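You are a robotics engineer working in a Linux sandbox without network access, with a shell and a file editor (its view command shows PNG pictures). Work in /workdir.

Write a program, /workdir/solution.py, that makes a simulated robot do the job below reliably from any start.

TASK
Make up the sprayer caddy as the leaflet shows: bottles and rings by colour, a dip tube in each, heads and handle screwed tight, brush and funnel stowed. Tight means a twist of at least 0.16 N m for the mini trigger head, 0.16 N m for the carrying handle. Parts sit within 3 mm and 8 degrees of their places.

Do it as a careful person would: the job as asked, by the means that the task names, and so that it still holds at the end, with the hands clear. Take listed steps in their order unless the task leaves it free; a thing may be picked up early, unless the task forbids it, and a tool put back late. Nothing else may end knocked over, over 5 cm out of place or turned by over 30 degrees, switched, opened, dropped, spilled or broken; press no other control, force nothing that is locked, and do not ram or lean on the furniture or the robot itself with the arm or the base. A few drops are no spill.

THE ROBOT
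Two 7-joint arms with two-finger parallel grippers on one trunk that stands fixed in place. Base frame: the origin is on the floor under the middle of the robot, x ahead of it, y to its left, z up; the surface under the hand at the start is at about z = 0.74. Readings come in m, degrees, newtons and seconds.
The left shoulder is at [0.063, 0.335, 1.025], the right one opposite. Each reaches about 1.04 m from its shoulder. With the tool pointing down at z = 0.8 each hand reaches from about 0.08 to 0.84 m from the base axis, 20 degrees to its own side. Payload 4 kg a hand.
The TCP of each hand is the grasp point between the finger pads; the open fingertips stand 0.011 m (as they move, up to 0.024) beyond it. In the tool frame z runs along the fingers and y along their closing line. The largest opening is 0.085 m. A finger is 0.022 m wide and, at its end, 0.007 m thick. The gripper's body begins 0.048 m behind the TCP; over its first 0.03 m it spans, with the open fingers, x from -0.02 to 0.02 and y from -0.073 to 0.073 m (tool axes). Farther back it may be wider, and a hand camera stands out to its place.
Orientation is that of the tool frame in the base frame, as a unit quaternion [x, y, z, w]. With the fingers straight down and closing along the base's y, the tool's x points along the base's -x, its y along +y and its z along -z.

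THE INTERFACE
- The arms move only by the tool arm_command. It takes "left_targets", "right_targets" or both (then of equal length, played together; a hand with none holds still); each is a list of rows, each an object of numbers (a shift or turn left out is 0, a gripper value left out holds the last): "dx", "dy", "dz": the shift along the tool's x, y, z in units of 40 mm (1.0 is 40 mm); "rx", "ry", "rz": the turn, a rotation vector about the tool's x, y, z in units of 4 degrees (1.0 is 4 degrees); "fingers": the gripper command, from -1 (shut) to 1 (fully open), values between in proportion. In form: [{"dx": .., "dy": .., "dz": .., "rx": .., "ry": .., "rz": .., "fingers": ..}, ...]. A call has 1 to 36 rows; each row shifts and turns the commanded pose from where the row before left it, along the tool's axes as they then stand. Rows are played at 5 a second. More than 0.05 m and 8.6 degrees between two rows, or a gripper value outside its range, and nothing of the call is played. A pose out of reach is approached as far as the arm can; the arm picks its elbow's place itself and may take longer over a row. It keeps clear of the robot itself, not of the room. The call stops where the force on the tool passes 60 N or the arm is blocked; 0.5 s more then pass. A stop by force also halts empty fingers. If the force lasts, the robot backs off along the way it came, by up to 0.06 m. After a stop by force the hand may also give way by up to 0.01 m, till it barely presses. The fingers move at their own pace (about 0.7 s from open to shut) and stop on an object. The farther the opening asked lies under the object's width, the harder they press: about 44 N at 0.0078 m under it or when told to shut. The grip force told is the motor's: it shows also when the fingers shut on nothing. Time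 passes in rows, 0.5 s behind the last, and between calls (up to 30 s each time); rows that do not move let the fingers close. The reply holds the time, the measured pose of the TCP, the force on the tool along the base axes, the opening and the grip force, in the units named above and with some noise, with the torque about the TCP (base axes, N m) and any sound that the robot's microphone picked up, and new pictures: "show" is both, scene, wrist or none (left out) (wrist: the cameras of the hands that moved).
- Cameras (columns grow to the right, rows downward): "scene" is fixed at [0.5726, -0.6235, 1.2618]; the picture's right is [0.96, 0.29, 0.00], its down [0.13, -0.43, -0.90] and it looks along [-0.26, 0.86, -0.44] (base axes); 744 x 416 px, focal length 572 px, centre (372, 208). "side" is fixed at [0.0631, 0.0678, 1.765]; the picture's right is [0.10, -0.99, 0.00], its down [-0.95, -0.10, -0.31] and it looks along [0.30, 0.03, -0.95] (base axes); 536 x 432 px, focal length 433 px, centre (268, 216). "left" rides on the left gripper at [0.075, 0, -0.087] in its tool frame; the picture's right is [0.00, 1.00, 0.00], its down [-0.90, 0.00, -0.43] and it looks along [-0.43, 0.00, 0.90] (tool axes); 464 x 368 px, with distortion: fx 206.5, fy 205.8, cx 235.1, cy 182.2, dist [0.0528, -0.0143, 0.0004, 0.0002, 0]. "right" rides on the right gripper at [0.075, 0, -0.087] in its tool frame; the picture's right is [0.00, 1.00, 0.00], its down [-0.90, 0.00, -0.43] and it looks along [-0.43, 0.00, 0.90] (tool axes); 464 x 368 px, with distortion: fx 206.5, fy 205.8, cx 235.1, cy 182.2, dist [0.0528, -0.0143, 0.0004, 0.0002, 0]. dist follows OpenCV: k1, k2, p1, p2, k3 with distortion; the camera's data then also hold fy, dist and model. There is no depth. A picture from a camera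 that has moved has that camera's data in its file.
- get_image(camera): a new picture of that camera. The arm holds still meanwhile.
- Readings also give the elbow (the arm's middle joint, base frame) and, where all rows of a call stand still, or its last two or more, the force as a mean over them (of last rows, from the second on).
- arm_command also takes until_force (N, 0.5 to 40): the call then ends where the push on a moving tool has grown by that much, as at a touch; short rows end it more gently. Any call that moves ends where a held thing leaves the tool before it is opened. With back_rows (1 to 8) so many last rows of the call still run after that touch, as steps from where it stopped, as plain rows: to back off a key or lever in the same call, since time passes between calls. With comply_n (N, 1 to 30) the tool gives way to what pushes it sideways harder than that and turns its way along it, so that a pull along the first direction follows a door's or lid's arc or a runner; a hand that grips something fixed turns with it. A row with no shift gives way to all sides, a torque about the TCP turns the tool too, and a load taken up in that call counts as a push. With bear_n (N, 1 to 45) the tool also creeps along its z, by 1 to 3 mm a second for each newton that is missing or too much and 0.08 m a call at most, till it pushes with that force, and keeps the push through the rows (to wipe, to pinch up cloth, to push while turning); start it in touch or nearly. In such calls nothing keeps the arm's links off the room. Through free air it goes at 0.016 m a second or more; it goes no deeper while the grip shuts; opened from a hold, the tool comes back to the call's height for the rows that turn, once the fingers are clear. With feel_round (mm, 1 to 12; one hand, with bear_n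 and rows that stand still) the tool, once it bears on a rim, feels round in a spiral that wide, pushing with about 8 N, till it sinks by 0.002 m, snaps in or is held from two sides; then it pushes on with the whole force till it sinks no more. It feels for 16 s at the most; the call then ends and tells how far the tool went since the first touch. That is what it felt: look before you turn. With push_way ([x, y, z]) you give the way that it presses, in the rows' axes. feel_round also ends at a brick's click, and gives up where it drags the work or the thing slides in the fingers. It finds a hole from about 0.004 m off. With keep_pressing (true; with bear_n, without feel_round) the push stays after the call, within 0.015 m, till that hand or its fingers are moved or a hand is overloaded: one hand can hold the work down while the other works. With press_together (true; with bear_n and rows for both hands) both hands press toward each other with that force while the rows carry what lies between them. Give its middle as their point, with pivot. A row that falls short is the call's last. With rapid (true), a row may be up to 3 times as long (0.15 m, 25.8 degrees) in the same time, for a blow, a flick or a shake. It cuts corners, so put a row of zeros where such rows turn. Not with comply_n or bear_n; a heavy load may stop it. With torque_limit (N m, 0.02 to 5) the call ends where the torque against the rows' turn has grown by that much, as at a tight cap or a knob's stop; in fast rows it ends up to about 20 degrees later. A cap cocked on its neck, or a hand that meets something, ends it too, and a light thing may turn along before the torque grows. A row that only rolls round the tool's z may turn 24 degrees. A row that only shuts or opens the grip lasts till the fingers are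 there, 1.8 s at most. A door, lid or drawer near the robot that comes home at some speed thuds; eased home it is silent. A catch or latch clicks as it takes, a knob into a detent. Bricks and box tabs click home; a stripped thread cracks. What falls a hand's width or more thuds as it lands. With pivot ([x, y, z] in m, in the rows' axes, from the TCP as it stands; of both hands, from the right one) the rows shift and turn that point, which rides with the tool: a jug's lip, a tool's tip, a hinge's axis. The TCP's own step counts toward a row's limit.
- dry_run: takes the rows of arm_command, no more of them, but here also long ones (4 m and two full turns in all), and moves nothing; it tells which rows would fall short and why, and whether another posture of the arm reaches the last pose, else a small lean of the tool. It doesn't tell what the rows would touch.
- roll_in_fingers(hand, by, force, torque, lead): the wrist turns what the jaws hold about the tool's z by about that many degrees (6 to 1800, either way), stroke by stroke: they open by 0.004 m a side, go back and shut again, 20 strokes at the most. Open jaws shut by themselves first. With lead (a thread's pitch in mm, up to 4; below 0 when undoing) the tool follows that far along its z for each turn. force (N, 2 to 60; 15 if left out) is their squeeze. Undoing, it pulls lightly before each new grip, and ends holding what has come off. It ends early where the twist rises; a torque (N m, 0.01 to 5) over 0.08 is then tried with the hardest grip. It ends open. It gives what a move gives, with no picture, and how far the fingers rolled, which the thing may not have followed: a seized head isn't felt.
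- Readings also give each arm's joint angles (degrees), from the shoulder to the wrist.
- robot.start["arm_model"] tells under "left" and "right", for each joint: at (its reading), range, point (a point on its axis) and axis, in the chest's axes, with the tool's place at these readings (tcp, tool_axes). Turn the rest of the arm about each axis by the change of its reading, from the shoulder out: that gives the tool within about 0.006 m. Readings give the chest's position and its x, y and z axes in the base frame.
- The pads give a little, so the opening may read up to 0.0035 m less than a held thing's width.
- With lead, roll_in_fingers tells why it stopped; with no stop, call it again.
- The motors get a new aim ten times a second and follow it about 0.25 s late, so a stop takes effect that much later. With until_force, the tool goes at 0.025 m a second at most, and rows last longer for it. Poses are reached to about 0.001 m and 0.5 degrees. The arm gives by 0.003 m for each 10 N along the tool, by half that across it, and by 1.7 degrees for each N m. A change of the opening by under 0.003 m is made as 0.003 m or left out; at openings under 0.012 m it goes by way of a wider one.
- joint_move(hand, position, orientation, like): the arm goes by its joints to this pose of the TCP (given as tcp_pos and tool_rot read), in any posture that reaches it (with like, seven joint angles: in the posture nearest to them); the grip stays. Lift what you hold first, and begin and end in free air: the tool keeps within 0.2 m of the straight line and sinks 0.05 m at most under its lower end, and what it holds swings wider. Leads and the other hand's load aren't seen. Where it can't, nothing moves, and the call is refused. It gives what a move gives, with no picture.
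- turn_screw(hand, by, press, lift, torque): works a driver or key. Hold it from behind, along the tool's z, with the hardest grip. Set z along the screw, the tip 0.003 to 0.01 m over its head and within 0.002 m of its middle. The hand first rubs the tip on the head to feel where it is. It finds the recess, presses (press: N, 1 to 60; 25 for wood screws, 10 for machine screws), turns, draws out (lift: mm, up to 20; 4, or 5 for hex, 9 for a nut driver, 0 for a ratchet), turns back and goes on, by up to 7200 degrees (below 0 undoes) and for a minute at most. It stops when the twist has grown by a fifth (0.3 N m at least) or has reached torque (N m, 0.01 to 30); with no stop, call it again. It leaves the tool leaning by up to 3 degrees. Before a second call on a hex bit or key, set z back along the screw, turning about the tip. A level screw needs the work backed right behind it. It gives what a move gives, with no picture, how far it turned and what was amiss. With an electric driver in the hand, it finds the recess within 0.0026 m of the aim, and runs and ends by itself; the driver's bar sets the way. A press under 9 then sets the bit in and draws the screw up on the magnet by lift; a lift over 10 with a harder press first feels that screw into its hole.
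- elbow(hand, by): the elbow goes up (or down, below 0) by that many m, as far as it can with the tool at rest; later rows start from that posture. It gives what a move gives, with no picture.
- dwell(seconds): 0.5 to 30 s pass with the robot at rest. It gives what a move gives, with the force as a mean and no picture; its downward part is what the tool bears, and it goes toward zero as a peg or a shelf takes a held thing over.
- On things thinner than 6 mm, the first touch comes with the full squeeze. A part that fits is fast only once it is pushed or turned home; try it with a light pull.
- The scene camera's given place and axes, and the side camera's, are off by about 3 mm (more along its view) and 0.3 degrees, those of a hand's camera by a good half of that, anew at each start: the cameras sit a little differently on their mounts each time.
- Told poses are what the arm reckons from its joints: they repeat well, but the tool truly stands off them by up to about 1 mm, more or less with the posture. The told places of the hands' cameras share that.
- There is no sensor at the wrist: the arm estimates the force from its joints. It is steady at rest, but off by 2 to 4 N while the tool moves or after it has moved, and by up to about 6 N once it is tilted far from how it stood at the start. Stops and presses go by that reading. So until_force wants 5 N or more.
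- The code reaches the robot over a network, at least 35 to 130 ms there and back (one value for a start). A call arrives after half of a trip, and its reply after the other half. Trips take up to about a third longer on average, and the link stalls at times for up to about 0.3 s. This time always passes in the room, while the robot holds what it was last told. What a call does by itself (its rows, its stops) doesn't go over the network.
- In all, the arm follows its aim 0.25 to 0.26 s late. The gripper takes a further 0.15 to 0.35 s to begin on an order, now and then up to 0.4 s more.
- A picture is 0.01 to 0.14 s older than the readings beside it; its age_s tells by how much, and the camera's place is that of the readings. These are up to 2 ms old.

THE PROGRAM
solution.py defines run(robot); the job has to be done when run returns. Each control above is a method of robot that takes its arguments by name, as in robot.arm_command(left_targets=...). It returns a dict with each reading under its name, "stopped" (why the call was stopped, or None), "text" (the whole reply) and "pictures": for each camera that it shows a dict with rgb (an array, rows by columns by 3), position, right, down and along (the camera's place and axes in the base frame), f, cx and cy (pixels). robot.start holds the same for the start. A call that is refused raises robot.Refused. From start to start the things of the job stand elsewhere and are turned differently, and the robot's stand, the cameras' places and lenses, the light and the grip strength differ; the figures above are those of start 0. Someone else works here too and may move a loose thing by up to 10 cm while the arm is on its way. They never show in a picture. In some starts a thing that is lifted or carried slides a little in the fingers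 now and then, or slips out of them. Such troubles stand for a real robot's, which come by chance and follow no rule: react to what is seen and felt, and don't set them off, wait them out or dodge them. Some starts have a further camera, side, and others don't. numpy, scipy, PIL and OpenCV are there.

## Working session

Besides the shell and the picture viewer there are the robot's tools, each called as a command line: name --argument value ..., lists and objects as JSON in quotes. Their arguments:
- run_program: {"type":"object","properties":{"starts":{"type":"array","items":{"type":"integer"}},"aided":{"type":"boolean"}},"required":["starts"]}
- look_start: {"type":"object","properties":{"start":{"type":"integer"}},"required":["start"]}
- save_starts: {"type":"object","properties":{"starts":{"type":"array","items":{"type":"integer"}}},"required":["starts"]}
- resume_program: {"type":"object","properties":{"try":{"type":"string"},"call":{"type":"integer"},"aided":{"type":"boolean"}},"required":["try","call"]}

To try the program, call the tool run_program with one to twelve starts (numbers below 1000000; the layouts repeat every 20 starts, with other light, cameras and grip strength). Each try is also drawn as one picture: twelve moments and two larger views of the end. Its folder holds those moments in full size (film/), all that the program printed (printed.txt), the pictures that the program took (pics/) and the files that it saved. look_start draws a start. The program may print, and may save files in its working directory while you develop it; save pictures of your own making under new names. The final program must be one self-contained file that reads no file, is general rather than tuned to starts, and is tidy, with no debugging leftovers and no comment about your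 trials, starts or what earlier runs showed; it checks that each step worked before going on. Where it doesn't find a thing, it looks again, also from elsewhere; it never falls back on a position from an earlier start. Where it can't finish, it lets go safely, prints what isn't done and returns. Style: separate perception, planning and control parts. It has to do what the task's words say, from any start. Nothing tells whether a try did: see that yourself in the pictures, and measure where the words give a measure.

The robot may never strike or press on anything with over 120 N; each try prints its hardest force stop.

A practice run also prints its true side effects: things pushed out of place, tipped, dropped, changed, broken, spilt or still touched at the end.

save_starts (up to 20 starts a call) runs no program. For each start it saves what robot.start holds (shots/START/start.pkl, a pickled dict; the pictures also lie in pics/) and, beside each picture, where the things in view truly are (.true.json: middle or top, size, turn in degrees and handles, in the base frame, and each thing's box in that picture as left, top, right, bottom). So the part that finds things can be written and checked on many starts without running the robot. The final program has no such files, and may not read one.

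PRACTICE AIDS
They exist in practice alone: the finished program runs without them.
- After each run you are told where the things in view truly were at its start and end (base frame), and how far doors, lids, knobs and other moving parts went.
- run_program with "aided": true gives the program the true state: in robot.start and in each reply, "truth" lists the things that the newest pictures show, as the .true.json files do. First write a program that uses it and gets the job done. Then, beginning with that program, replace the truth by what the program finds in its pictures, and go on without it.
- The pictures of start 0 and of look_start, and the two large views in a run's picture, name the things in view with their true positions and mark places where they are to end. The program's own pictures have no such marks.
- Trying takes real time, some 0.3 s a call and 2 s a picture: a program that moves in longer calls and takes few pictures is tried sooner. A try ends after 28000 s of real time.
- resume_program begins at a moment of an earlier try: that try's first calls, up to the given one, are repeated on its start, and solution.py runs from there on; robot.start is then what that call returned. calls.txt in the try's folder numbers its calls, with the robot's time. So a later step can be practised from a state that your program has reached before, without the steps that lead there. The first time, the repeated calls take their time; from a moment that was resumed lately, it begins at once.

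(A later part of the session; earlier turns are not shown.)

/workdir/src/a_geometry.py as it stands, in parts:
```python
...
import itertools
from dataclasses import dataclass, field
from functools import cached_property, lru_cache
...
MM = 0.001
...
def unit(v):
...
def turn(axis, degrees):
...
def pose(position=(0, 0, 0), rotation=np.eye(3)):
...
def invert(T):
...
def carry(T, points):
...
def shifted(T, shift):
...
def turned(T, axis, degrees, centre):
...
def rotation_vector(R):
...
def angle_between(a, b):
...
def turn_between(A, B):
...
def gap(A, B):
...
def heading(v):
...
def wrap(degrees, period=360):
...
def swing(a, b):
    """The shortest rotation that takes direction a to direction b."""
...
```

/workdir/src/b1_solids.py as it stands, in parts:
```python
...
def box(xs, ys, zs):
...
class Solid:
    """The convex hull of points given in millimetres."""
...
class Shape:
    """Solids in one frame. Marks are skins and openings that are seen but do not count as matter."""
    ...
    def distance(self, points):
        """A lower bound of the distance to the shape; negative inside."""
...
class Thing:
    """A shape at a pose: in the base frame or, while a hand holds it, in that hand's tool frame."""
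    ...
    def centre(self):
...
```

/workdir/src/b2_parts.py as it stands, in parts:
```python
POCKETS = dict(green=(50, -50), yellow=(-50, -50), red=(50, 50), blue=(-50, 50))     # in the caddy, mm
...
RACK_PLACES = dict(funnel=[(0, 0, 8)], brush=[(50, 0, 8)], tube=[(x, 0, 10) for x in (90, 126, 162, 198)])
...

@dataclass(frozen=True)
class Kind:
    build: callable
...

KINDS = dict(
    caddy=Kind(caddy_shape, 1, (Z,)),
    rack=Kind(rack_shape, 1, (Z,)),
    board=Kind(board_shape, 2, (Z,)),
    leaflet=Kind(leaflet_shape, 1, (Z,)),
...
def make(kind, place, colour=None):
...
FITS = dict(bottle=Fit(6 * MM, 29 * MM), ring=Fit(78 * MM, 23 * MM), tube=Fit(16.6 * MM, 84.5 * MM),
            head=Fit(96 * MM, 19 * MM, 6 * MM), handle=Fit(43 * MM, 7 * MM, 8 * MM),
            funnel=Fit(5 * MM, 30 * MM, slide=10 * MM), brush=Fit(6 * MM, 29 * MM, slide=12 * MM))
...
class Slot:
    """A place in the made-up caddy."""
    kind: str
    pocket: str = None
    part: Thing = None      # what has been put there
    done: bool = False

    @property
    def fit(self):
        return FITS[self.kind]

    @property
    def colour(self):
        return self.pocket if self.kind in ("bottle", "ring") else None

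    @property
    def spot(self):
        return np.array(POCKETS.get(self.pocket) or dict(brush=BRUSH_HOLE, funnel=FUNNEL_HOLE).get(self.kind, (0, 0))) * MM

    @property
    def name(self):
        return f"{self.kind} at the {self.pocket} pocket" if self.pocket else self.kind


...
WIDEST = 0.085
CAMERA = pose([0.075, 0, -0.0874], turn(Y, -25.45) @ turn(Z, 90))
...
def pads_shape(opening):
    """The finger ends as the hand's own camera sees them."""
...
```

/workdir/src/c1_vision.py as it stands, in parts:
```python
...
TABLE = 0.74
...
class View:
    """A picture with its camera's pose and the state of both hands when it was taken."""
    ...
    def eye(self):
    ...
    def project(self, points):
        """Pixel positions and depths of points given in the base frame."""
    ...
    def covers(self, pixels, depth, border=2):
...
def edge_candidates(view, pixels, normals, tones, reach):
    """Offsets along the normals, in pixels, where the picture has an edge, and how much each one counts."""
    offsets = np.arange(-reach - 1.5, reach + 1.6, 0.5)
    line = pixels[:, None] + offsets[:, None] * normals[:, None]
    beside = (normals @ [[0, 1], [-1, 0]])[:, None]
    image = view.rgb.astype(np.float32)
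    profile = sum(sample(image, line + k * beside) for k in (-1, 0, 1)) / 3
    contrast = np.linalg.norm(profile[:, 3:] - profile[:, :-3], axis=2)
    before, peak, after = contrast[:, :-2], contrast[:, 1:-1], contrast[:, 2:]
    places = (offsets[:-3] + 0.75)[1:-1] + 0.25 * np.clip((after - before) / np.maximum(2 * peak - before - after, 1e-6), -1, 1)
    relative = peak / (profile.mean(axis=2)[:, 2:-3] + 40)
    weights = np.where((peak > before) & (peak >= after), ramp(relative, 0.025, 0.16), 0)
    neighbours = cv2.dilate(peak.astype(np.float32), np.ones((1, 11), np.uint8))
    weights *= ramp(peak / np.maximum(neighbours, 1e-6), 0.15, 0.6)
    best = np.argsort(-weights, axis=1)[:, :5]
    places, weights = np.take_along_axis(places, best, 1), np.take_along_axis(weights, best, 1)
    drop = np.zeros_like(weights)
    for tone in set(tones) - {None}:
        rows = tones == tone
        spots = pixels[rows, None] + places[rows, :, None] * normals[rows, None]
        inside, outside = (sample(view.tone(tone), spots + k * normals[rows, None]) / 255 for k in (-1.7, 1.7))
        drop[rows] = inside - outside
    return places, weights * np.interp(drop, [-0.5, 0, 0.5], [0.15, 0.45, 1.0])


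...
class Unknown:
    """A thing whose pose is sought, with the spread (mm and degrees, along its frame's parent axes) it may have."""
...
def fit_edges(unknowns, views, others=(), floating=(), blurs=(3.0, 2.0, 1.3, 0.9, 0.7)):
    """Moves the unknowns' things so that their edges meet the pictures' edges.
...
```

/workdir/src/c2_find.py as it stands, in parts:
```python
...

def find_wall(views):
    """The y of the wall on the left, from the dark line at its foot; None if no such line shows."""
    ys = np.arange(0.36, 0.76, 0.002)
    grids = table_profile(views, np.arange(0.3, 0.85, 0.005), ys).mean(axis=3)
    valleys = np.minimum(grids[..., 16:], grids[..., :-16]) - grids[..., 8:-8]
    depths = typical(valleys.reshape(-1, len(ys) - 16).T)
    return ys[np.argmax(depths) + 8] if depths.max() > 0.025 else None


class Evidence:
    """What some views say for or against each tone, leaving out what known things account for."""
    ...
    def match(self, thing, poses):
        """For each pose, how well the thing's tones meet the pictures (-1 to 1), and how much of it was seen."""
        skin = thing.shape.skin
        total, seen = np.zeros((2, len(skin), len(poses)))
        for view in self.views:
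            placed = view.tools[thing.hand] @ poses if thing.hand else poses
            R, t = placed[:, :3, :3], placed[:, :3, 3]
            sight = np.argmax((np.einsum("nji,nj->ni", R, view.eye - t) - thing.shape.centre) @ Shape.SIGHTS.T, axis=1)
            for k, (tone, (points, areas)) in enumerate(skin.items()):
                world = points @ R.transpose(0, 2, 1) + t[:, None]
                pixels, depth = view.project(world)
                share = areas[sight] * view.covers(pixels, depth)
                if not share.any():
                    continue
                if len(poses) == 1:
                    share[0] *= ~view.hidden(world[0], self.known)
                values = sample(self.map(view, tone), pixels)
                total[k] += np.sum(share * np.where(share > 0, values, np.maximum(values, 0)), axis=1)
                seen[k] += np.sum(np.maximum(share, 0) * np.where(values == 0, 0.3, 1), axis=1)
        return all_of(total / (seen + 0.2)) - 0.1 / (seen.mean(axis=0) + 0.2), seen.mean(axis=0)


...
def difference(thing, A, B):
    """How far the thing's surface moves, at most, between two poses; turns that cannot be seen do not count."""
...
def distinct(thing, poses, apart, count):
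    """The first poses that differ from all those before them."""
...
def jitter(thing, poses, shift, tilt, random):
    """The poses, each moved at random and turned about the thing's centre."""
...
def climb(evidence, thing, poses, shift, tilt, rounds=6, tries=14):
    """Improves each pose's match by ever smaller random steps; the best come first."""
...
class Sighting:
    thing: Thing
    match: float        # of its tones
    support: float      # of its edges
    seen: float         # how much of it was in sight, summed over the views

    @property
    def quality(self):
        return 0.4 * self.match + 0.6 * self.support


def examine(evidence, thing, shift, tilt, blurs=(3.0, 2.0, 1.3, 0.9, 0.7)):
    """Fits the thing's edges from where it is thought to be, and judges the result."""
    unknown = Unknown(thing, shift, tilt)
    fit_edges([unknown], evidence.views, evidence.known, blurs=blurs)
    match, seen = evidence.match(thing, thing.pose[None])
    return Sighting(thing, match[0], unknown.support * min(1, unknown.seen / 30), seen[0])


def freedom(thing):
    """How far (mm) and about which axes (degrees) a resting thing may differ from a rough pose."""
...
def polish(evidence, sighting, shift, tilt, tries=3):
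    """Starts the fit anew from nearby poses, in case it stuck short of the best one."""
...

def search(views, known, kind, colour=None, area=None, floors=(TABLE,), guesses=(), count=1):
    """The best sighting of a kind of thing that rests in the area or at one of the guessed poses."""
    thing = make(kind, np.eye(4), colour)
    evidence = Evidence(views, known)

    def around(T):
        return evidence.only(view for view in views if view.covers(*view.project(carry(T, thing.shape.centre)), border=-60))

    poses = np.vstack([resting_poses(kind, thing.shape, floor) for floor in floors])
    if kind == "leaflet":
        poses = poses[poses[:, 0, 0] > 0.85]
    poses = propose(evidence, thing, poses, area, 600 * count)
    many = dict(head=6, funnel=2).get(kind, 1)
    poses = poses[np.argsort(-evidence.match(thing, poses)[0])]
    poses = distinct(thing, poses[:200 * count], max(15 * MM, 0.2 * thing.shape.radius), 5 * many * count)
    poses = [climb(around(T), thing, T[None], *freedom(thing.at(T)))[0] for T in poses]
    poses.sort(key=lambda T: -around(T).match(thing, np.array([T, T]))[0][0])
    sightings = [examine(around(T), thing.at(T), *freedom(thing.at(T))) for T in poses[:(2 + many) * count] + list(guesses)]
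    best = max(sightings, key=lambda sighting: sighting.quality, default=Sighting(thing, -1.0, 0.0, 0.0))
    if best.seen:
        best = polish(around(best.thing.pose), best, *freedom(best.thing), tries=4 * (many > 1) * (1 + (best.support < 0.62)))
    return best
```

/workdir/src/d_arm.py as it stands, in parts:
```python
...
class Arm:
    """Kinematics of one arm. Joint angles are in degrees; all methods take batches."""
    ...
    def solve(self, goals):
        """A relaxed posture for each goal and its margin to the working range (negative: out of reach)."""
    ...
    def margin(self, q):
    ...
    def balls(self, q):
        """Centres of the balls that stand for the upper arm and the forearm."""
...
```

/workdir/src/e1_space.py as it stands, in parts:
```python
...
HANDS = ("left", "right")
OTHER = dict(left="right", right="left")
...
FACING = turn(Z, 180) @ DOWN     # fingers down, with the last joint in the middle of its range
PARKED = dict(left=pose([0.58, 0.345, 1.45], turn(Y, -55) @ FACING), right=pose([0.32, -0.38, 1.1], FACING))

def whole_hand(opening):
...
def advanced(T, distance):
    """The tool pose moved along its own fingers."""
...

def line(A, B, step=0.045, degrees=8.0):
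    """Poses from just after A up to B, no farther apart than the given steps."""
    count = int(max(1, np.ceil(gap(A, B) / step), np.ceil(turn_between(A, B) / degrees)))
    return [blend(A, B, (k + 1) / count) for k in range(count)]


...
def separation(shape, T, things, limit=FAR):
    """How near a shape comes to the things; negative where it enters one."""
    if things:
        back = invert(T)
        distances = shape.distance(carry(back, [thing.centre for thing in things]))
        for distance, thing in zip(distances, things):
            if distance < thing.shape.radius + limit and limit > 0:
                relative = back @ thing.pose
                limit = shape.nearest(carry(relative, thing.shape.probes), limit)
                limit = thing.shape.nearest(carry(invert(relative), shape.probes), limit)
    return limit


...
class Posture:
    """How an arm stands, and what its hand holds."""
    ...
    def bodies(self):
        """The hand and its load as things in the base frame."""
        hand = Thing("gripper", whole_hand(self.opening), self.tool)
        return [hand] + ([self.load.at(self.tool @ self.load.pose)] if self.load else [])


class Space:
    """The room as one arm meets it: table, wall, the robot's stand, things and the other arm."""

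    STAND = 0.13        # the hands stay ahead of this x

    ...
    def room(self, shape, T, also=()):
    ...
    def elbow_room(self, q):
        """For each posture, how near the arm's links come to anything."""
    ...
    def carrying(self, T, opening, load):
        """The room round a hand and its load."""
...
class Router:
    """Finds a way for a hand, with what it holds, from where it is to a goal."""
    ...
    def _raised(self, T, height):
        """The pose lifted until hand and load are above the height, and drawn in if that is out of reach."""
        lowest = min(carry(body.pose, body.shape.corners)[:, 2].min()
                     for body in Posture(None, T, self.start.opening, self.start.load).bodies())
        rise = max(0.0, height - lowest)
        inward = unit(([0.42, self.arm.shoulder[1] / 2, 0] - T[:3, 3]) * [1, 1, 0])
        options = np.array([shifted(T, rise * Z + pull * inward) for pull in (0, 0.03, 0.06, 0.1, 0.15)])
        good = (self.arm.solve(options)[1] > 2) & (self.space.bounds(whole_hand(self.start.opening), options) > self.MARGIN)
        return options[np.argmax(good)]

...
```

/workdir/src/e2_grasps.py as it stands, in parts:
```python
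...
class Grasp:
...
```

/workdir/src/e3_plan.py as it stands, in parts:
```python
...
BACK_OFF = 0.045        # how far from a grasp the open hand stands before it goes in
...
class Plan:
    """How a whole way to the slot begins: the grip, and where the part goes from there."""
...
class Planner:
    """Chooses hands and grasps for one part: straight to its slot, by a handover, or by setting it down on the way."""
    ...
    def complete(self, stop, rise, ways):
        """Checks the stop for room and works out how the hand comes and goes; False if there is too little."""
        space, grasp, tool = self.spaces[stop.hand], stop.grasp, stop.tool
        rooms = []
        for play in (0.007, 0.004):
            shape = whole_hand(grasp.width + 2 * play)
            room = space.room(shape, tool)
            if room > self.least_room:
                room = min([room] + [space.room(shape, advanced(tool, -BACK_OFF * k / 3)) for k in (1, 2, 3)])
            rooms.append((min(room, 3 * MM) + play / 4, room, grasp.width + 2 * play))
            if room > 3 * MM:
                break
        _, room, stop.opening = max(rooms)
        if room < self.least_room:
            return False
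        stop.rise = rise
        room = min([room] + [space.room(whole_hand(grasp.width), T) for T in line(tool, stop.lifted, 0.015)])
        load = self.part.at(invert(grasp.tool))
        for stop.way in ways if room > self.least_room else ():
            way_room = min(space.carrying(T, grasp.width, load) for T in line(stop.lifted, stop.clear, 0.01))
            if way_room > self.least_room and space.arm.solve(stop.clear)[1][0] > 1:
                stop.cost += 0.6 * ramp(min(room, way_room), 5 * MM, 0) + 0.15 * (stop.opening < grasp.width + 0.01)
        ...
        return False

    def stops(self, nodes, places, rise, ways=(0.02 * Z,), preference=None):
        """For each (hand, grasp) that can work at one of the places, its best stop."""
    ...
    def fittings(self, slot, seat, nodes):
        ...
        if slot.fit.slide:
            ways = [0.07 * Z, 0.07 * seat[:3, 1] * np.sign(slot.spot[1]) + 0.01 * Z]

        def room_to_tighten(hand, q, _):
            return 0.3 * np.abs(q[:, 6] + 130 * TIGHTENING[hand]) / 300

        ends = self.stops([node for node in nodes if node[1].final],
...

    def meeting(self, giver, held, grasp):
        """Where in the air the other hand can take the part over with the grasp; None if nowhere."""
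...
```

```bash
cd /workdir; python3 - <<'E'
p='/workdir/src/c2_find.py'; s=open(p).read()
s=s.replace('''    match: float        # of its tones
    support: float      # of its edges
    seen: float         # how much of it was in sight, summed over the views

    @property
    def quality(self):
        return 0.4 * self.match + 0.6 * self.support
''','''    match: float = -1.0     # of its tones
    support: float = 0.0    # of its edges
    in_sight: bool = False  # whether the views show enough of its place to tell

    @property
    def quality(self):
        return 0.4 * self.match + 0.6 * self.support

    @property
    def credible(self):
        return self.support >= 0.53 or (self.support >= 0.42 and self.match >= 0.15)
''')
s=s.replace("return Sighting(thing, match[0], unknown.support * min(1, unknown.seen / 30), seen[0])","return Sighting(thing, match[0], unknown.support * min(1, unknown.seen / 30), unknown.seen >= 30 and seen[0] > 0.3)")
s=s.replace('''    poses = distinct(thing, poses[:200 * count], max''','''    poses = poses[is_vacant(thing, poses, known)]
    poses = distinct(thing, poses[:200 * count], max''')
s=s.replace('''    best = max(sightings, key=lambda sighting: sighting.quality, default=Sighting(thing, -1.0, 0.0, 0.0))
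    if best.seen:
''','''    best = max(sightings, key=lambda sighting: (sighting.credible, sighting.quality), default=Sighting(thing))
    if best.in_sight:
''')
s=s.replace('''def search(views''','''def is_vacant(thing, poses, known):
    """For each pose, whether no known thing is there already."""
    centres = poses[:, :3, :3] @ thing.shape.centre + poses[:, :3, 3]
    vacant = np.ones(len(poses), bool)
    for other in known if len(poses) else ():
        if not other.hand:
            vacant &= other.shape.distance(carry(invert(other.pose), centres)) > -2 * MM
            vacant &= (other.kind != thing.kind) | (np.linalg.norm(centres - other.centre, axis=1) > 15 * MM)
    return vacant


def search(views''')
s=s.replace('''    poses = poses[np.argsort(-evidence.match(thing, poses)[0])]
    poses = poses[is_vacant(thing, poses, known)]
''','''    poses = poses[is_vacant(thing, poses, known)]
    poses = poses[np.argsort(-evidence.match(thing, poses)[0])] if len(poses) else poses
''')
s=s.replace('''def find_wall(views):''','''def mount_error(views):
    """How a hand's camera sits off its told place, from where its pictures show the hand's own fingers."""
    first = views[0]
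    fingers = Thing("fingers", pads_shape(first.openings[first.hand]), np.eye(4), hand=first.hand)
    fit_edges([Unknown(fingers, 2.0, 0.02, pivot=CAMERA[:3, 3])], views, blurs=(4, 3, 2, 1.3, 0.9, 0.7))
    camera = invert(first.tools[first.hand]) @ first.pose
    return invert(camera) @ invert(fingers.pose) @ camera


def find_wall(views):''')
open(p,'w').write(s)
p='/workdir/src/b2_parts.py'; s=open(p).read()
s=s.replace('''    part: Thing = None      # what has been put there
    done: bool = False
''','''    part: Thing = None      # what has been put there
    spin: float = 0.0       # the part's turn against the caddy
    done: bool = False
    failures: int = 0
''')
s=s.replace('''@dataclass(frozen=True)
class Kind:''','''def neighbours_shape(_):
    """Room that is left to the next work place, in the rack's frame."""
    return Shape([Solid(box((60, 450), (-300, -70), (0, 125))), Solid(box((330, 600), (-500, -170), (0, 300)))])


def unseen_shape(_):
    """Room that is kept clear of until the table has been looked at."""
    return Shape([Solid(box((200, 700), (-500, 700), (0, 125))), Solid(box((700, 1000), (-500, 700), (0, 300)))])


@dataclass(frozen=True)
class Kind:''')
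s=s.replace('''KINDS = dict(
''','''KINDS = dict(
    unseen=Kind(unseen_shape, 1, (Z,)),
    neighbours=Kind(neighbours_shape, 1, (Z,)),
''')
open(p,'w').write(s)
p='/workdir/src/e1_space.py'; s=open(p).read()
s=s.replace("if distance < thing.shape.radius + limit and limit > 0:","if distance < thing.shape.radius + limit and limit > -2 * MM:")
s=s.replace("def line(A, B, step=0.045, degrees=8.0):","def line(A, B, step=0.045, degrees=7.5):")
s=s.replace('''        return [hand] + ([self.load.at(self.tool @ self.load.pose)] if self.load else [])
''','''        return [hand] + ([self.load.at(self.tool @ self.load.pose)] if self.load else [])

    def lowest(self, tool):
        """The height of the lowest point of hand and load at a tool pose."""
        bodies = replace(self, tool=tool).bodies()
        return min(carry(body.pose, body.shape.corners)[:, 2].min() for body in bodies)
''')
s=s.replace('''        lowest = min(carry(body.pose, body.shape.corners)[:, 2].min()
                     for body in Posture(None, T, self.start.opening, self.start.load).bodies())
        rise = max(0.0, height - lowest)
''','''        rise = max(0.0, height - self.start.lowest(T))
''')
s=s.replace('''PARKED = dict(left=pose([0.58, 0.345, 1.45], turn(Y, -55) @ FACING), right=pose([0.32, -0.38, 1.1], FACING))''','''PARKED = {hand: pose([0.56, y, 1.42], turn(Y, -50) @ FACING) for hand, y in dict(left=0.345, right=-0.345).items()}
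OPEN_AIR = TABLE + 0.125         # nothing loose stands higher than this, apart from the caddy's own parts''')
open(p,'w').write(s)
p='/workdir/src/a_geometry.py'; s=open(p).read()
s=s.replace("from dataclasses import dataclass, field","from dataclasses import dataclass, field, replace")
open(p,'w').write(s)
p='/workdir/src/e3_plan.py'; s=open(p).read()
s=s.replace('''            way_room = min(space.carrying(T, grasp.width, load) for T in line(stop.lifted, stop.clear, 0.01))
''','''            way_room = min(min(space.room(whole_hand(grasp.width), T), separation(load.shape, T @ load.pose, self.things))
                           for T in line(stop.lifted, stop.clear, 0.01))
''')
s=s.replace('''            ways = [0.07 * Z, 0.07 * seat[:3, 1] * np.sign(slot.spot[1]) + 0.01 * Z]
''','''            ways = [0.07 * Z, 0.07 * seat[:3, 1] * np.sign(slot.spot[1]) + 0.01 * Z]
        elif slot.kind == "handle":
            sides = sorted((sign * axis for axis in seat[:3, :2].T for sign in (1, -1)), key=lambda side: side @ [1, 0.5, 0])
            ways = [0.1 * Z] + [0.12 * side + 0.01 * Z for side in sides[:2]]
''')
open(p,'w').write(s)
E
cat > src/c3_scene.py <<'E'
# ======================================================================================
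# Perception: what is on the table, kept up to date
# ======================================================================================

ON_BOTTLE = ("ring", "tube", "head")
FIXED = ("unseen", "neighbours", "leaflet")
PERCHES = dict(tube=10 * MM, brush=8 * MM, funnel=8 * MM, head=11 * MM)      # heights in the rack or on a peg


def upright(T, height):
    return pose([*T[:2, 3], height], swing(T[:3, 2], Z) @ T[:3, :3])


def settle(thing):
    """Puts a thing back on what it rests on, so that errors of height and tilt do not add up from fit to fit."""
    floors = [TABLE + height for height in (0, PERCHES.get(thing.kind, 0)) if abs(thing.pose[2, 3] - TABLE - height) < 4 * MM]
    if floors and angle_between(thing.pose[:3, 2], Z) < 4 and thing.kind != "funnel":
        thing.pose = upright(thing.pose, floors[0])
    else:
        thing.pose = shifted(thing.pose, max(0, TABLE - carry(thing.pose, thing.shape.corners)[:, 2].min()) * Z)
    return thing


class Scene:
    """The things that are known, and how far the caddy has been made up."""

    def __init__(self, wall):
        self.wall = wall
        self.things = [make("unseen", pose([0, 0, TABLE]))]
        self.last_seen = []     # things that are no longer where they were
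        self.slots = [Slot(kind, pocket) for kind in FITS for pocket in (POCKETS if kind in ("bottle", *ON_BOTTLE) else [None])]

    def one(self, kind):
        return next((thing for thing in self.things if thing.kind == kind), None)

    def others(self, *things):
        return [thing for thing in self.things if thing not in things]

    def load(self, hand):
        return next((thing for thing in self.things if thing.hand == hand), None)

    @property
    def seated(self):
        return [slot.part for slot in self.slots if slot.part]

    @property
    def resting(self):
        return [thing for thing in self.things if not thing.hand]

    def loose(self, kind, colour=None):
        return [thing for thing in self.others(*self.seated) if (thing.kind, thing.colour) == (kind, colour)]

    def slot(self, kind, pocket):
        return next(slot for slot in self.slots if (slot.kind, slot.pocket) == (kind, pocket))

    def area(self, centre=(0.5, 0.1), reach=1.0):
        """The corners of the part of the table that lies round a point."""
        return np.clip(np.array(centre)[:2] + [[-reach], [reach]], [0.21, -0.32], [0.92, self.wall])

    def seat(self, slot):
        """The pose of a part that has just been set into the slot."""
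        height = slot.fit.height + FITS["bottle"].height * (slot.kind in ON_BOTTLE)
        return self.one("caddy").pose @ pose([*slot.spot, height])

    def reseat(self):
        """Lets the parts in the caddy follow it."""
        for slot in self.slots:
            if slot.part:
                slot.part.pose = self.seat(slot) @ pose(-slot.fit.thread * slot.done * Z, turn(Z, slot.spin))

    def put_in(self, slot, part, place):
        slot.part, part.hand = part, None
        slot.spin = heading((invert(self.seat(slot)) @ place)[:3, 0])
        if slot.kind == "bottle":
            slot.spin -= wrap(slot.spin, 90)
        self.reseat()

    def lose(self, thing):
        """Forgets a thing's place; what sat in it or on it goes with it."""
        followers = {"caddy": self.seated, "rack": [self.one("neighbours")]}.get(thing.kind, [])
        self.things = self.others(thing, *followers)
        self.last_seen.append(thing)

    def add(self, thing):
        self.things.append(settle(thing))
        self.last_seen = [old for old in self.last_seen if old.name != thing.name]
        if thing.kind == "caddy":
            self.things += self.seated
            self.reseat()
        elif thing.kind == "rack":
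            self.things.append(make("neighbours", thing.pose))

    def usual_places(self, kind):
        rack = self.one("rack")
        places = np.array([rack.pose @ pose(np.array(place) * MM) for place in RACK_PLACES.get(kind, []) if rack])
        return places[is_vacant(make(kind, np.eye(4)), places, self.things)] if len(places) else []

    def find(self, views, kind, colour=None, area=None, floors=(TABLE,)):
        """Searches the views for one more thing of a kind and adds it; tells whether there was one."""
        for place in self.usual_places(kind) if kind != "funnel" else ():
            sighting = examine(Evidence(views, self.things), make(kind, place), (3, 3, 0.7), 0.01)
            if sighting.credible:
                break
        else:
            floors = [floor + 4 * MM * (kind == "head") for floor in floors]
            sighting = search(views, self.things, kind, colour, self.area() if area is None else area, floors,
                              self.usual_places(kind), count=2 if kind in ("leaflet", "rack", "board") else 1)
        found = sighting.credible or (kind == "leaflet" and sighting.support > 0.3)
        if found:
            self.add(sighting.thing)
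        return found

    def recheck(self, thing, views):
        """Fits a resting thing anew. Tells whether it may still be there."""
        if thing.kind == "caddy":
            self.reseat()
        evidence = Evidence(views, self.others(thing))
        sighting = examine(evidence, thing.at(thing.pose), *freedom(thing))
        if sighting.in_sight and (sighting.support < 0.62 or thing.kind == "head"):
            sighting = polish(evidence, sighting, *freedom(thing), tries=2 * (sighting.support < 0.62))
        if sighting.credible:
            thing.pose = sighting.thing.pose
            settle(thing)
            self.reseat()
        return sighting.credible or not sighting.in_sight

    def review(self, views, focus, reach=0.05):
        """Fits the things round a point anew and glances at the others; those that have gone are lost and returned."""
        gone = []
        for thing in self.others(*self.seated):
            if thing.hand or thing.kind in FIXED:
                continue
            if thing.shape.distance(carry(invert(thing.pose), [focus]))[0] > reach:
                if len(views) > 1 or thing.kind in ("tube", "brush") or not views[0].covers(*views[0].project(thing.centre), 10):
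                    continue
                match, seen = Evidence(views, self.others(thing)).match(thing, thing.pose[None])
                if seen[0] < 0.4 or match[0] > -0.25:
                    continue
            if not self.recheck(thing, views):
                gone.append(thing)
        for thing in gone:
            self.lose(thing)
        return gone

    def measure_load(self, part, views, sure):
        """Fits a held part in its hand. Sure is how well (mm) its place there is known, unless it has slid."""
        evidence = Evidence(views, self.others(part))
        best = examine(evidence, part.at(part.pose, part.hand), (sure, 0.4, sure), (0.5 * sure, 2 * sure, 0.7 * sure), (2, 1.3, 0.9, 0.7))
        spread = (4, 0.5, 4), (1, 8, 2)
        slid = examine(evidence, part.at(part.pose, part.hand), *spread)
        if max(best.support, slid.support) < 0.62:
            starts = jitter(part, np.repeat([part.pose], 6, axis=0), (5, 0.5, 5), (1, 15, 3), np.random.default_rng(3))
            for T in climb(evidence, part, starts, *spread)[:3]:
                slid = max(slid, examine(evidence, part.at(T, part.hand), *spread), key=lambda sighting: sighting.quality)
        if slid.quality > best.quality + 0.04:
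            best = slid
        if best.credible:
            part.pose = best.thing.pose
        return best

    def measure_offered(self, part, views):
        """Fits a held part as the other hand's camera sees it, and returns that sighting."""
        evidence, spread = Evidence(views, self.others(part)), (3, min(6, np.degrees(0.004 / part.shape.radius)))
        sighting = examine(evidence, part.at(part.pose, part.hand), *spread, blurs=(4, 3, 2, 1.3, 0.9, 0.7))
        return polish(evidence, sighting, *spread, tries=2 + 5 * (sighting.support < 0.65))

    def aim(self, slot, views):
        """The slot's seat as the views show it. A bottle has play in its pocket, and so has the tube in the bottle."""
        self.reseat()
        seat = self.seat(slot)
        if slot.kind in ON_BOTTLE:
            stack = [other.part for other in self.slots if other.pocket == slot.pocket and other.part]
            unknowns = [Unknown(part, (1.0, 1.0, 0.7), (0.01, 0.01, 1.5)) for part in stack]
            fit_edges(unknowns, views, self.things, blurs=(2, 1.3, 0.9, 0.7))
            shares = [dict(bottle=1.0, ring=0.5, tube=2.0)[part.kind] for part in stack]
            seat[:2, 3] = np.average([part.pose[:2, 3] for part in stack], axis=0, weights=shares)
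            self.reseat()
        return seat

    def inspect(self, slot, views):
        """The sighting of the slot's part, and how far it is from where it belongs."""
        self.reseat()
        part = slot.part
        sighting = examine(Evidence(views, self.others(part)), part.at(part.pose), (1.5, 1.5, 3), (1, 1, 3))
        return sighting, gap(sighting.thing.pose, part.pose)
E
cat > src/f1_body.py <<'E'
# ======================================================================================
# Control: the robot's calls
# ======================================================================================

class Trouble(Exception):
    """A step did not go as planned."""


class Body:
    """The robot's arms, grippers and cameras, with their latest readings."""

    ROW = dict(dx=0.04, dy=0.04, dz=0.04, rx=4.0, ry=4.0, rz=4.0)     # the units of a row

    def __init__(self, robot):
        self.robot, self.readings = robot, robot.start
        self.arms = {hand: Arm(robot.start["arm_model"][hand], robot.start) for hand in HANDS}
        self.mounts = {hand: np.eye(4) for hand in HANDS}
        self.table_colours = {}

    def tool(self, hand):
        return pose(self.readings[f"{hand}_tcp_pos"], Rotation.from_quat(self.readings[f"{hand}_tool_rot"]).as_matrix())

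    def joints(self, hand):
        return np.array(self.readings[f"{hand}_joint angles"])

    def opening(self, hand):
        return min(self.readings[f"{hand}_opening"], WIDEST)

    def twist(self, hand):
        """The torque that works against a tightening turn."""
        return self.readings[f"{hand}_torque"][2]

    def holds(self, hand):
        return self.readings[f"{hand}_grasp_force"] > 6 and self.opening(hand) > 0.7 * MM

    def command(self, hand, rows, **options):
        """Plays rows of any number; False if something stopped them."""
        for first in range(0, len(rows), 36):
            self.readings = self.robot.arm_command(**{f"{hand}_targets": rows[first:first + 36]}, **options)
            if self.readings["stopped"]:
                return False
        return True

    def play(self, hand, poses, still=0, **options):
        """Moves the tool through poses, one row each, and then waits for some rows."""
        rows = []
        for A, B in zip([self.tool(hand), *poses], poses):
            step = invert(A) @ B
            amounts = [*step[:3, 3], *np.degrees(rotation_vector(step[:3, :3]))]
            rows.append({name: float(amount / size) for (name, size), amount in zip(self.ROW.items(), amounts)})
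        return self.command(hand, rows + [dict(dx=0.0)] * still, **options)

    def move(self, hand, *stops, step=0.045, **options):
        """Moves the tool in straight lines through the stops."""
        poses = [T for A, B in zip([self.tool(hand), *stops], stops) for T in line(A, B, step)]
        return self.play(hand, poses, **options)

    def move_joints(self, hand, leg):
        goal = leg.poses[-1]
        try:
            self.readings = self.robot.joint_move(hand=hand, position=goal[:3, 3].tolist(), like=leg.joints.tolist(),
                                                  orientation=Rotation.from_matrix(goal[:3, :3]).as_quat().tolist())
        except self.robot.Refused:
            return self.move(hand, *leg.poses)
        return not self.readings["stopped"]

    def grip(self, hand, opening):
        self.command(hand, [dict(fingers=float(np.clip(2 * opening / WIDEST - 1, -1, 1)))])

    def rest(self, hand):
        self.command(hand, [dict(dx=0.0)] * 2)

    def view(self, camera, picture):
        view = View(picture, self.mounts.get(camera, np.eye(4)), camera if camera in HANDS else None,
                    {hand: self.tool(hand) for hand in HANDS}, {hand: self.opening(hand) for hand in HANDS},
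                    self.table_colours.get(camera))
        self.table_colours[camera] = view.table_colour
        return view

    def look(self, camera):
        return self.view(camera, self.robot.get_image(camera=camera)["pictures"][camera])

    def calibrate(self, hand, views):
        """Corrects the hand camera's place, also in the views that are given."""
        error = mount_error(views)
        self.mounts[hand] = self.mounts[hand] @ error
        return error
E
cat > src/f2_moves.py <<'E'
# ======================================================================================
# Control: getting about and looking round
# ======================================================================================

GUARD = 12.0        # the push, in newtons, at which a move among the things gives up
PITCHED = turn(Y, -25) @ FACING         # the hand's camera looks straight down


class Pilot:
    """Moves the hands along planned routes and takes the pictures that the scene needs."""

    def __init__(self, body, scene):
        self.body, self.scene = body, scene

    def posture(self, hand):
        return Posture(self.body.joints(hand), self.body.tool(hand), self.body.opening(hand), self.scene.load(hand))

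    def space(self, hand):
        arm, other = self.body.arms[OTHER[hand]], self.posture(OTHER[hand])
        return Space(self.body.arms[hand], self.scene.resting + other.bodies(), self.scene.wall,
                     np.vstack([arm.balls(other.joints)[0], arm.trunk]))

    def check_load(self, hand):
        part = self.scene.load(hand)
        if part and not self.body.holds(hand):
            raise Trouble(f"the {part.name} slipped out of the {hand} hand")

    def creep(self, hand, *stops, still=0):
        """A straight move that gives up at a touch."""
        arrived = self.body.move(hand, *stops, step=0.01, still=still, until_force=GUARD)
        self.check_load(hand)
        if not arrived:
            raise Trouble(f"the {hand} hand met something on its way")

    def route(self, hand, goal):
        return Router(self.space(hand), self.posture(hand), goal).find()

    def follow(self, hand, legs):
        posture = self.posture(hand)
        for leg in legs:
            start, end = self.body.tool(hand), leg.poses[-1]
            if leg.joints is not None:
                arrived = self.body.move_joints(hand, leg)
            elif posture.lowest(end) < min(OPEN_AIR, posture.lowest(start) + 0.02):
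                arrived = self.creep(hand, end) is None
            else:
                arrived = self.body.move(hand, end, step=0.03 if posture.lowest(start) < OPEN_AIR else 0.045)
            self.check_load(hand)
            if not arrived or gap(self.body.tool(hand), end) > 0.01:
                raise Trouble(f"the {hand} hand was held up on its way")

    def travel(self, hand, goal):
        legs = self.route(hand, goal)
        if legs is None:
            raise Trouble(f"no free route for the {hand} hand")
        self.follow(hand, legs)

    def park(self, hand):
        if gap(self.body.tool(hand), PARKED[hand]) > 0.01:
            self.travel(hand, PARKED[hand])

    def look(self, hand):
        self.body.rest(hand)
        self.check_load(hand)
        return self.body.look(hand)

    def look_from(self, hand, tools):
        """A view from the first of the tool poses that the hand can get to; None if there is none."""
        space, posture = self.space(hand), self.posture(hand)
        q, margins = self.body.arms[hand].solve(tools)
        for T, usable in zip(tools, (margins > 2) & (space.elbow_room(q) > 0.012)):
            if usable and space.carrying(T, posture.opening, posture.load) > Router.MARGIN:
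                legs = self.route(hand, T)
                if legs is not None:
                    self.follow(hand, legs)
                    return self.look(hand)
        return None

    def overlook(self, hand, tool, point):
        """Views (one or none) from straight above a point, with the hand turned as it will be for its work there."""
        aside = (point - carry(tool, CAMERA[:3, 3])) * [1, 1, 0]
        rise = max(0.02, OPEN_AIR + 0.005 - self.posture(hand).lowest(tool))
        view = self.look_from(hand, [shifted(tool, share * aside + (rise + more) * Z)
                                     for share in (1, 0.6, 0) for more in (0, 0.03, 0.06)])
        return [view] if view else []

    def scan(self, hand, stations):
        """Views from those of the stations (x, y, z, rotation) that the hand can get to, or near to."""
        views = []
        for *place, rotation in stations:
            inward = unit([0.45 - place[0], self.body.arms[hand].shoulder[1] / 2 - place[1], 0])
            views.append(self.look_from(hand, [pose(place + pull * inward + rise * Z, rotation)
                                               for pull in (0, 0.04, 0.08) for rise in (0, 0.03, 0.06)]))
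        return [view for view in views if view]

    def scan_table(self):
        """Views of the whole table from both hands, which also calibrate their cameras."""
        left = min(0.33, self.scene.wall - 0.1)
        stations = dict(left=[(0.375, left, 1.02, FACING), (0.49, left, 1.0, PITCHED), (0.49, 0.18, 1.0, PITCHED), (0.375, 0.18, 1.02, FACING)],
                        right=[(0.375, -0.22, 1.02, FACING), (0.51, -0.22, 1.0, PITCHED), (0.51, -0.02, 1.0, PITCHED), (0.375, -0.02, 1.02, FACING)])
        views = []
        for hand in HANDS:
            self.park(OTHER[hand])
            if not self.scene.load(hand):
                self.body.grip(hand, WIDEST)
            views += self.scan(hand, stations[hand])
        return views

    def scan_round(self, point, height=0.95):
        """Views of the table round a point from the nearer hand, or the one that is empty."""
        hand = min(HANDS, key=lambda hand: abs(self.body.arms[hand].shoulder[1] - point[1]) + 0.3 * bool(self.scene.load(hand)))
        self.park(OTHER[hand])
        if not self.scene.load(hand):
            self.body.grip(hand, WIDEST)
        x, y = np.clip(point[:2], [0.3, -0.25], [0.62, self.scene.wall - 0.12])
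        return self.scan(hand, [(x + dx, y + dy, height, FACING) for dx, dy in ((-0.07, -0.06), (0.03, 0.0), (-0.07, 0.06))])
E
cat > src/f3_skills.py <<'E'
# ======================================================================================
# Control: taking, passing, fitting and tightening parts
# ======================================================================================

SQUEEZE = 0.008         # how far under a part's width the fingers are told to close
TOUCH = 7.0             # the push, in newtons, that counts as having arrived on something
TIGHT = 0.4             # the twist reading, in N m, to which threads are tightened; it has an error of up to 0.15
LEAD = 3 * MM           # of the threads, for each turn


class Moved(Exception):
    """Something is not where it was when the step was planned."""


def aligned(place, seat, turns):
    """The seat, spun about its axis as near to a part's present pose as the part's symmetry allows."""
    R = swing(place[:3, 2], seat[:3, 2]) @ place[:3, :3]
    if turns:
        R = turn(Z, wrap(heading(seat[:3, 0]) - heading(R[:, 0]), 360 / turns)) @ R
    return pose(seat[:3, 3], R)


def tap_offsets(first_way):
    """Sideways shifts at which to try for a mouth, outward from the aim."""
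    rings = ((0, 1), (0.8 * MM, 6), (1.55 * MM, 12))
    return [radius * turn(Z, 360 * (k // 2) / count + 180 * (k % 2)) @ first_way for radius, count in rings for k in range(count)]


class Hands:
    """The skills. Each one checks its result and raises Trouble or Moved where it falls short."""

    def __init__(self, body, scene, pilot):
        self.body, self.scene, self.pilot = body, scene, pilot
        self.grasp = None       # with which the part is held

    def planner(self, part, least_room=1.5 * MM):
        return Planner(self.body.arms, self.scene.things, self.scene.wall,
                       {hand: self.body.joints(hand) for hand in HANDS}, part, least_room)

    def held(self, part):
        """The grasp as it is now, after what the pictures showed."""
        return Grasp(invert(part.pose), self.grasp.width, self.grasp.cost, self.grasp.final)

    def review(self, views, focus, reach=0.05):
        gone = self.scene.review(views, focus, reach) if views else []
        if gone:
            raise Moved(", ".join(thing.name for thing in gone))

    def close_on(self, hand, grasp):
        self.body.grip(hand, grasp.width - SQUEEZE)
        return self.body.holds(hand) and -5 * MM < self.body.opening(hand) - grasp.width < 3 * MM

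    def measure(self, part, views, sure):
        if not self.scene.measure_load(part, views, sure).credible:
            raise Trouble(f"the {part.name} is not in the hand as it should be")

    def take(self, part, stop, least_room):
        hand, spin = stop.hand, invert(part.pose) @ stop.place
        self.pilot.park(OTHER[hand])
        self.body.grip(hand, stop.opening)
        views = self.pilot.overlook(hand, stop.backed_off, stop.tool[:3, 3])
        self.review(views, part.centre)
        for _ in range(3):
            stop.place = part.pose @ spin
            self.pilot.travel(hand, stop.backed_off)
            views.append(self.pilot.look(hand))
            self.review(views, part.centre)
            if difference(part, stop.place, part.pose) < 4 * MM:
                break
        stop.place = part.pose @ spin
        if not self.planner(part, least_room - 1.2 * MM).complete(stop, stop.rise, [stop.way]):
            raise Moved(part.name)
        if abs(self.body.opening(hand) - stop.opening) > 2 * MM:
            self.body.grip(hand, stop.opening)
        self.pilot.creep(hand, stop.backed_off)
        self.body.move(hand, stop.tool, step=0.005, until_force=TOUCH)
        if gap(self.body.tool(hand), stop.tool) > 2.5 * MM or not self.close_on(hand, stop.grasp):
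            self.let_go(hand, stop.opening)
            raise Trouble(f"the {hand} hand did not get hold of the {part.name}")
        self.grasp = stop.grasp
        part.pose, part.hand = invert(self.body.tool(hand)) @ stop.place, hand
        part.pose[1, 3] = invert(stop.grasp.tool)[1, 3]
        self.pilot.creep(hand, stop.lifted, stop.clear)
        self.measure(part, [self.pilot.look(hand)], 0.8)

    def let_go(self, hand, opening, distance=BACK_OFF):
        self.body.grip(hand, opening)
        self.pilot.creep(hand, advanced(self.body.tool(hand), -distance))

    def hand_over(self, part, meeting):
        giver, taker, grasp = part.hand, meeting.taker, meeting.grasp
        self.pilot.park(taker)
        self.pilot.travel(giver, meeting.place @ invert(part.pose))
        self.body.grip(taker, grasp.width + 0.014)
        tool = meeting.place @ grasp.tool
        afar = self.pilot.look_from(taker, [tool @ pose([-aside, 0, -back]) for aside in (0.06, 0.03, 0) for back in (0.07, 0.09)])
        views = [afar] if afar else []
        self.pilot.travel(taker, advanced(tool, -BACK_OFF))
        sighting = self.scene.measure_offered(part, views + [self.pilot.look(taker)])
        self.pilot.check_load(giver)
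        if not sighting.credible:
            raise Trouble(f"the {taker} hand does not see the {part.name} where it is held out")
        place = self.body.tool(giver) @ sighting.thing.pose
        tool = place @ grasp.tool
        self.pilot.creep(taker, advanced(tool, -BACK_OFF))
        self.pilot.creep(taker, tool)
        if not self.close_on(taker, grasp):
            self.let_go(taker, grasp.width + 0.014)
            raise Trouble(f"the {taker} hand did not get hold of the {part.name}")
        part.pose, part.hand = invert(grasp.tool), taker
        opening, self.grasp = self.grasp.width + 0.014, grasp
        self.let_go(giver, opening, BACK_OFF + 0.02)
        self.pilot.park(giver)
        self.measure(part, [self.pilot.look(taker)], 1.0)

    def set_down(self, part, stop):
        hand = stop.hand
        self.pilot.park(OTHER[hand])
        self.review(self.pilot.overlook(hand, stop.clear, stop.place[:3, 3]), stop.place[:3, 3])
        self.pilot.travel(hand, stop.clear)
        self.measure(part, [self.pilot.look(hand)], 0.8)
        tool = stop.place @ invert(part.pose)
        self.pilot.creep(hand, shifted(tool, 6 * MM * Z))
        self.body.move(hand, shifted(tool, -4 * MM * Z), step=1.2 * MM, until_force=TOUCH)
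        self.pilot.check_load(hand)
        part.pose, part.hand = stop.place, None
        self.let_go(hand, stop.opening)

    def line_up(self, part, slot, stop):
        """Brings the part to just over its slot's mouth; returns the tool pose at which it will be in."""
        hand, mouth = stop.hand, self.scene.seat(slot)[:3, 3] + slot.fit.depth * Z
        self.pilot.park(OTHER[hand])
        views = self.pilot.overlook(hand, stop.clear, mouth)
        self.review(views, self.scene.one("caddy").centre, 0)

        def aim():
            seat = shifted(self.scene.aim(slot, views), slot.fit.slide * Z)
            stop.place = aligned(stop.place, seat, 4 * (slot.kind == "bottle"))
            stop.grasp = self.held(part)

        aim()
        self.pilot.travel(hand, stop.clear)
        self.pilot.creep(hand, shifted(stop.lifted, 2 * MM * Z))
        for _ in range(3):
            views.append(self.pilot.look(hand))
            before = stop.tool
            self.review(views, self.scene.one("caddy").centre, 0)
            self.measure(part, views[-1:], 0.7)
            aim()
            if gap(before, stop.tool) < 2.5 * MM and turn_between(before, stop.tool) < 2:
                break
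            self.pilot.creep(hand, stop.lifted)

    def press_in(self, part, slot, stop):
        """Lowers the part into its slot, tapping round the mouth where it does not go in at once."""
        hand, fit = stop.hand, slot.fit
        height = fit.depth - fit.slide + 3 * MM
        beyond = 0 if fit.slide else -3 * MM
        for offset in tap_offsets(unit(stop.tool[:3, 0] * [1, 1, 0])):
            def at(level):
                return shifted(stop.tool, offset + level * Z)

            self.body.move(hand, at(height), until_force=GUARD)
            levels = [height]
            while levels[-1] > beyond:
                slow = levels[-1] > height - 8 * MM or levels[-1] < 9 * MM
                levels.append(max(beyond, levels[-1] - (1.3 * MM if slow else 4 * MM)))
            self.body.play(hand, [at(level) for level in levels], until_force=TOUCH)
            self.pilot.check_load(hand)
            height = self.body.tool(hand)[2, 3] - stop.tool[2, 3]
            if height < 3 * MM:
                return
            height += 2 * MM
            self.body.move(hand, shifted(self.body.tool(hand), 2 * MM * Z))
        self.pilot.creep(hand, stop.lifted, stop.clear)
        raise Trouble(f"the {slot.name} does not go in")

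    def fit(self, part, slot, stop):
        hand = stop.hand
        self.line_up(part, slot, stop)
        self.press_in(part, slot, stop)
        self.scene.put_in(slot, part, self.body.tool(hand) @ part.pose)
        if slot.fit.thread:
            self.tighten(slot, hand, stop.place[:3, 3])
        slot.done = True
        self.let_go(hand, stop.opening)

    def free_turn(self, hand, axis_point, way, most):
        """How far the hand can turn about an upright axis: anticlockwise from above (way 1) or clockwise (way -1)."""
        arm, space, tool = self.body.arms[hand], self.pilot.space(hand), self.body.tool(hand)
        q, free = self.body.joints(hand), 0
        while free < most:
            postures = arm.follow(q, [turned(tool, Z, way * (free + more), axis_point) for more in (5, 10)])
            if (postures is None or arm.margin(postures[-1]) < min(0, arm.margin(q))
                    or space.elbow_room(postures[-1:])[0] < min(0.012, space.elbow_room(q[None])[0])):
                break
            q, free = postures[-1], free + 10
        return min(free, most)

    def wind(self, hand, axis_point, degrees, step, **options):
        """Turns the hand clockwise along the thread; returns the angle turned and whether it went all the way."""
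        tool = self.body.tool(hand)
        angles = np.linspace(0, degrees, 1 + int(np.ceil(degrees / step)))[1:]
        poses = [shifted(turned(tool, Z, -angle, axis_point), -LEAD * angle / 360 * Z) for angle in angles]
        whole = self.body.play(hand, poses, still=2, **options)
        return (heading(tool[:3, 0]) - heading(self.body.tool(hand)[:3, 0]) + 10) % 360 - 10, whole

    def regrip(self, hand, axis_point):
        """Opens wide, goes back by half a turn and grips again. Returns the twist reading of the free hand."""
        if self.free_turn(hand, axis_point, 1, 180) < 180:
            raise Trouble(f"the {hand} hand cannot turn back for a new grip")
        self.body.grip(hand, WIDEST)
        tool = self.body.tool(hand)
        tool = pose([*axis_point[:2], tool[2, 3]], swing(tool[:3, 2], -Z) @ tool[:3, :3])
        self.body.move(hand, tool)
        if not self.body.play(hand, [turned(tool, Z, angle, axis_point) for angle in np.linspace(0, 180, 11)[1:]], still=2):
            raise Trouble(f"the {hand} hand met something while it turned back")
        idle = self.body.twist(hand)
        if not self.close_on(hand, self.grasp):
            raise Trouble(f"the {hand} hand lost its grip")
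        return idle

    def tighten(self, slot, hand, axis_point):
        """Screws the slot's part down, stroke by stroke, until the twist stays high."""
        idle, total, high = [self.body.twist(hand)], 0.0, 0
        while high < 2:
            if total > 1500:
                raise Trouble(f"the {slot.name} does not get tight")
            free = self.free_turn(hand, axis_point, -1, 290)
            if free < 20:
                idle.append(self.regrip(hand, axis_point))
                continue
            twist = self.body.twist(hand) - np.mean(idle)
            if twist > 0.2:
                angle, _ = self.wind(hand, axis_point, 2 if high else 6, 3, bear_n=18)
            else:
                angle, _ = self.wind(hand, axis_point, free, 7.5, bear_n=12, torque_limit=0.35)
            total += angle
            slot.spin -= angle
            high = high + 1 if self.body.twist(hand) - np.mean(idle) > TIGHT else 0
E
cat > src/g_job.py <<'E'
# ======================================================================================
# The job
# ======================================================================================

class Job:
    """Fills the caddy's slots in the leaflet's order."""

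    PATIENCE = 6        # failures after which a slot is given up

    def __init__(self, robot):
        self.body = Body(robot)
        self.scene = Scene(self.nearest_wall())
        self.pilot = Pilot(self.body, self.scene)
        self.hands = Hands(self.body, self.scene, self.pilot)

    def nearest_wall(self):
        """The wall on the left can be no nearer than the left arm stands at the start."""
        hand = carry(self.body.tool("left"), whole_hand(WIDEST).corners)[:, 1].max()
        arm = self.body.arms["left"].balls(self.body.joints("left"))[0][:, 1].max() + Arm.GIRTH
        return max(hand, arm, self.body.arms["left"].shoulder[1] + 0.12) + 5 * MM

    def wanted(self, kind, colour):
        """How many things of a kind and colour the job needs but has not found."""
        needed = sum((slot.kind, slot.colour) == (kind, colour) and not slot.part for slot in self.scene.slots)
        return (needed if kind in FITS else 1) - len(self.scene.loose(kind, colour))

    def find_all(self, views, kind, colour=None, **where):
        while self.wanted(kind, colour) > 0 and self.scene.find(views, kind, colour, **where):
            pass
        return self.wanted(kind, colour) <= 0

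    def survey(self):
        scene = self.scene
        fixed = [self.body.view(camera, picture) for camera, picture in self.body.robot.start["pictures"].items()
                 if camera not in HANDS]
        views = self.pilot.scan_table()
        for hand in HANDS:
            own = [view for view in views if view.hand == hand]
            error = self.body.calibrate(hand, sorted(own, key=lambda view: view.pose[2, 2])[:2])
            for view in own:
                view.pose = view.pose @ error
        scene.wall = find_wall(views) or scene.wall
        unseen = scene.things.pop()
        self.find_all(views, "caddy")
        self.find_all(views + fixed, "leaflet", area=np.array([[0.65, -0.15], [1.0, 0.45]]))
        for kind in ("rack", "board"):
            self.find_all(views, kind)
        for kind, colour in itertools.product(("bottle", "ring"), POCKETS):
            self.find_all(views + fixed * (kind == "bottle"), kind, colour)
        for kind in ("handle", "tube", "brush"):
            self.find_all(views, kind)
        board = scene.one("board")
        views = [view for view in views if view.hand == "right"]
        if board:
            along = board.pose[:3, 0] * np.sign(board.pose[0, 0])
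            views += self.pilot.scan("right", [(*(board.centre + offset * along)[:2], 0.9, FACING) for offset in (0.06, -0.06, -0.17)])
        self.find_all(views, "funnel")
        if board:
            self.find_all(views, "head", area=np.clip(board.centre[:2] + [[-0.28, -0.14], [0.28, 0.14]], *scene.area()))

    def hunt(self, kind, colour):
        """Looks for things that are missing: first round where they were last, then all over the table."""
        scene = self.scene
        for old in [thing for thing in scene.last_seen if (thing.kind, thing.colour) == (kind, colour)]:
            if self.find_all(self.pilot.scan_round(old.centre), kind, colour, area=scene.area(old.centre, 0.16)):
                return True
        return self.find_all(self.pilot.scan_table(), kind, colour)

    def catch_up(self):
        """Looks for what has gone from its place, so that the hands can keep clear of it."""
        for old in list(self.scene.last_seen):
            if self.wanted(old.kind, old.colour) > 0:
                self.hunt(old.kind, old.colour)
        self.scene.last_seen = []

    def choose(self, slots):
        """The slot, part and plan to go on with, and the least room that the plan leaves."""
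        for least_room, detours in ((1.5 * MM, False), (1.5 * MM, True), (0.3 * MM, True), (-1 * MM, True)):
            best = Plan(), None, None
            for slot in slots if slots[0].colour else slots[:1]:
                for part in self.scene.loose(slot.kind, slot.colour):
                    plan = self.hands.planner(part, least_room).plan(slot, self.scene.seat(slot), detours=detours)
                    best = min(best, (plan, slot, part), key=lambda option: option[0].cost)
                    if best[0].cost < (2.3 if part.pose[2, 2] < 0.9 else 0.8):
                        return *best, least_room
            if best[0].start:
                return *best, least_room
        raise Trouble(f"no way to take and fit the {slots[0].name}")

    def carry_on(self, slot, part):
        """Takes a held part one step nearer to its slot."""
        for least_room in (1.5 * MM, 0.0):
            step = self.hands.planner(part, least_room).plan(slot, self.scene.seat(slot), self.hands.held(part)).step
            if isinstance(step, Meeting):
                return self.hands.hand_over(part, step)
            if step:
                return self.hands.fit(part, slot, step) if step.in_slot else self.hands.set_down(part, step)
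        raise Trouble(f"no way to bring the {part.name} to its place")

    def recover(self):
        """Sorts out what the hands hold after a step that failed."""
        for hand in HANDS:
            part = self.scene.load(hand)
            self.body.rest(hand)
            if part and not self.body.holds(hand):
                part.pose, part.hand = self.body.tool(hand) @ part.pose, None
                self.scene.lose(part)

    def fill(self, kind):
        slot = None
        while slots := [slot for slot in self.scene.slots if slot.kind == kind and not slot.done and slot.failures < self.PATIENCE]:
            part = self.scene.load("left") or self.scene.load("right")
            slot = slot if part else min(slots, key=lambda slot: slot.failures)
            try:
                self.catch_up()
                if part:
                    self.carry_on(slot, part)
                    continue
                if not self.scene.loose(kind, slot.colour):
                    self.hunt(kind, slot.colour)
                plan, slot, part, least_room = self.choose(slots)
                self.hands.take(part, plan.start, least_room)
            except Moved as moved:
                print(f"Not where it was: {moved}.")
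                slot.failures += 0.5
            except Trouble as trouble:
                print(f"Trouble: {trouble}.")
                slot.failures += 1
                self.recover()

    def run(self):
        self.survey()
        for kind in FITS:
            self.fill(kind)
        for hand in HANDS:
            self.pilot.park(hand)
        undone = [slot.name for slot in self.scene.slots if not slot.done]
        print("Not done: " + ", ".join(undone) + "." if undone else "The caddy is made up.")


def run(robot):
    cv2.setNumThreads(1)
    Job(robot).run()
E
```

```text
(no output)
```

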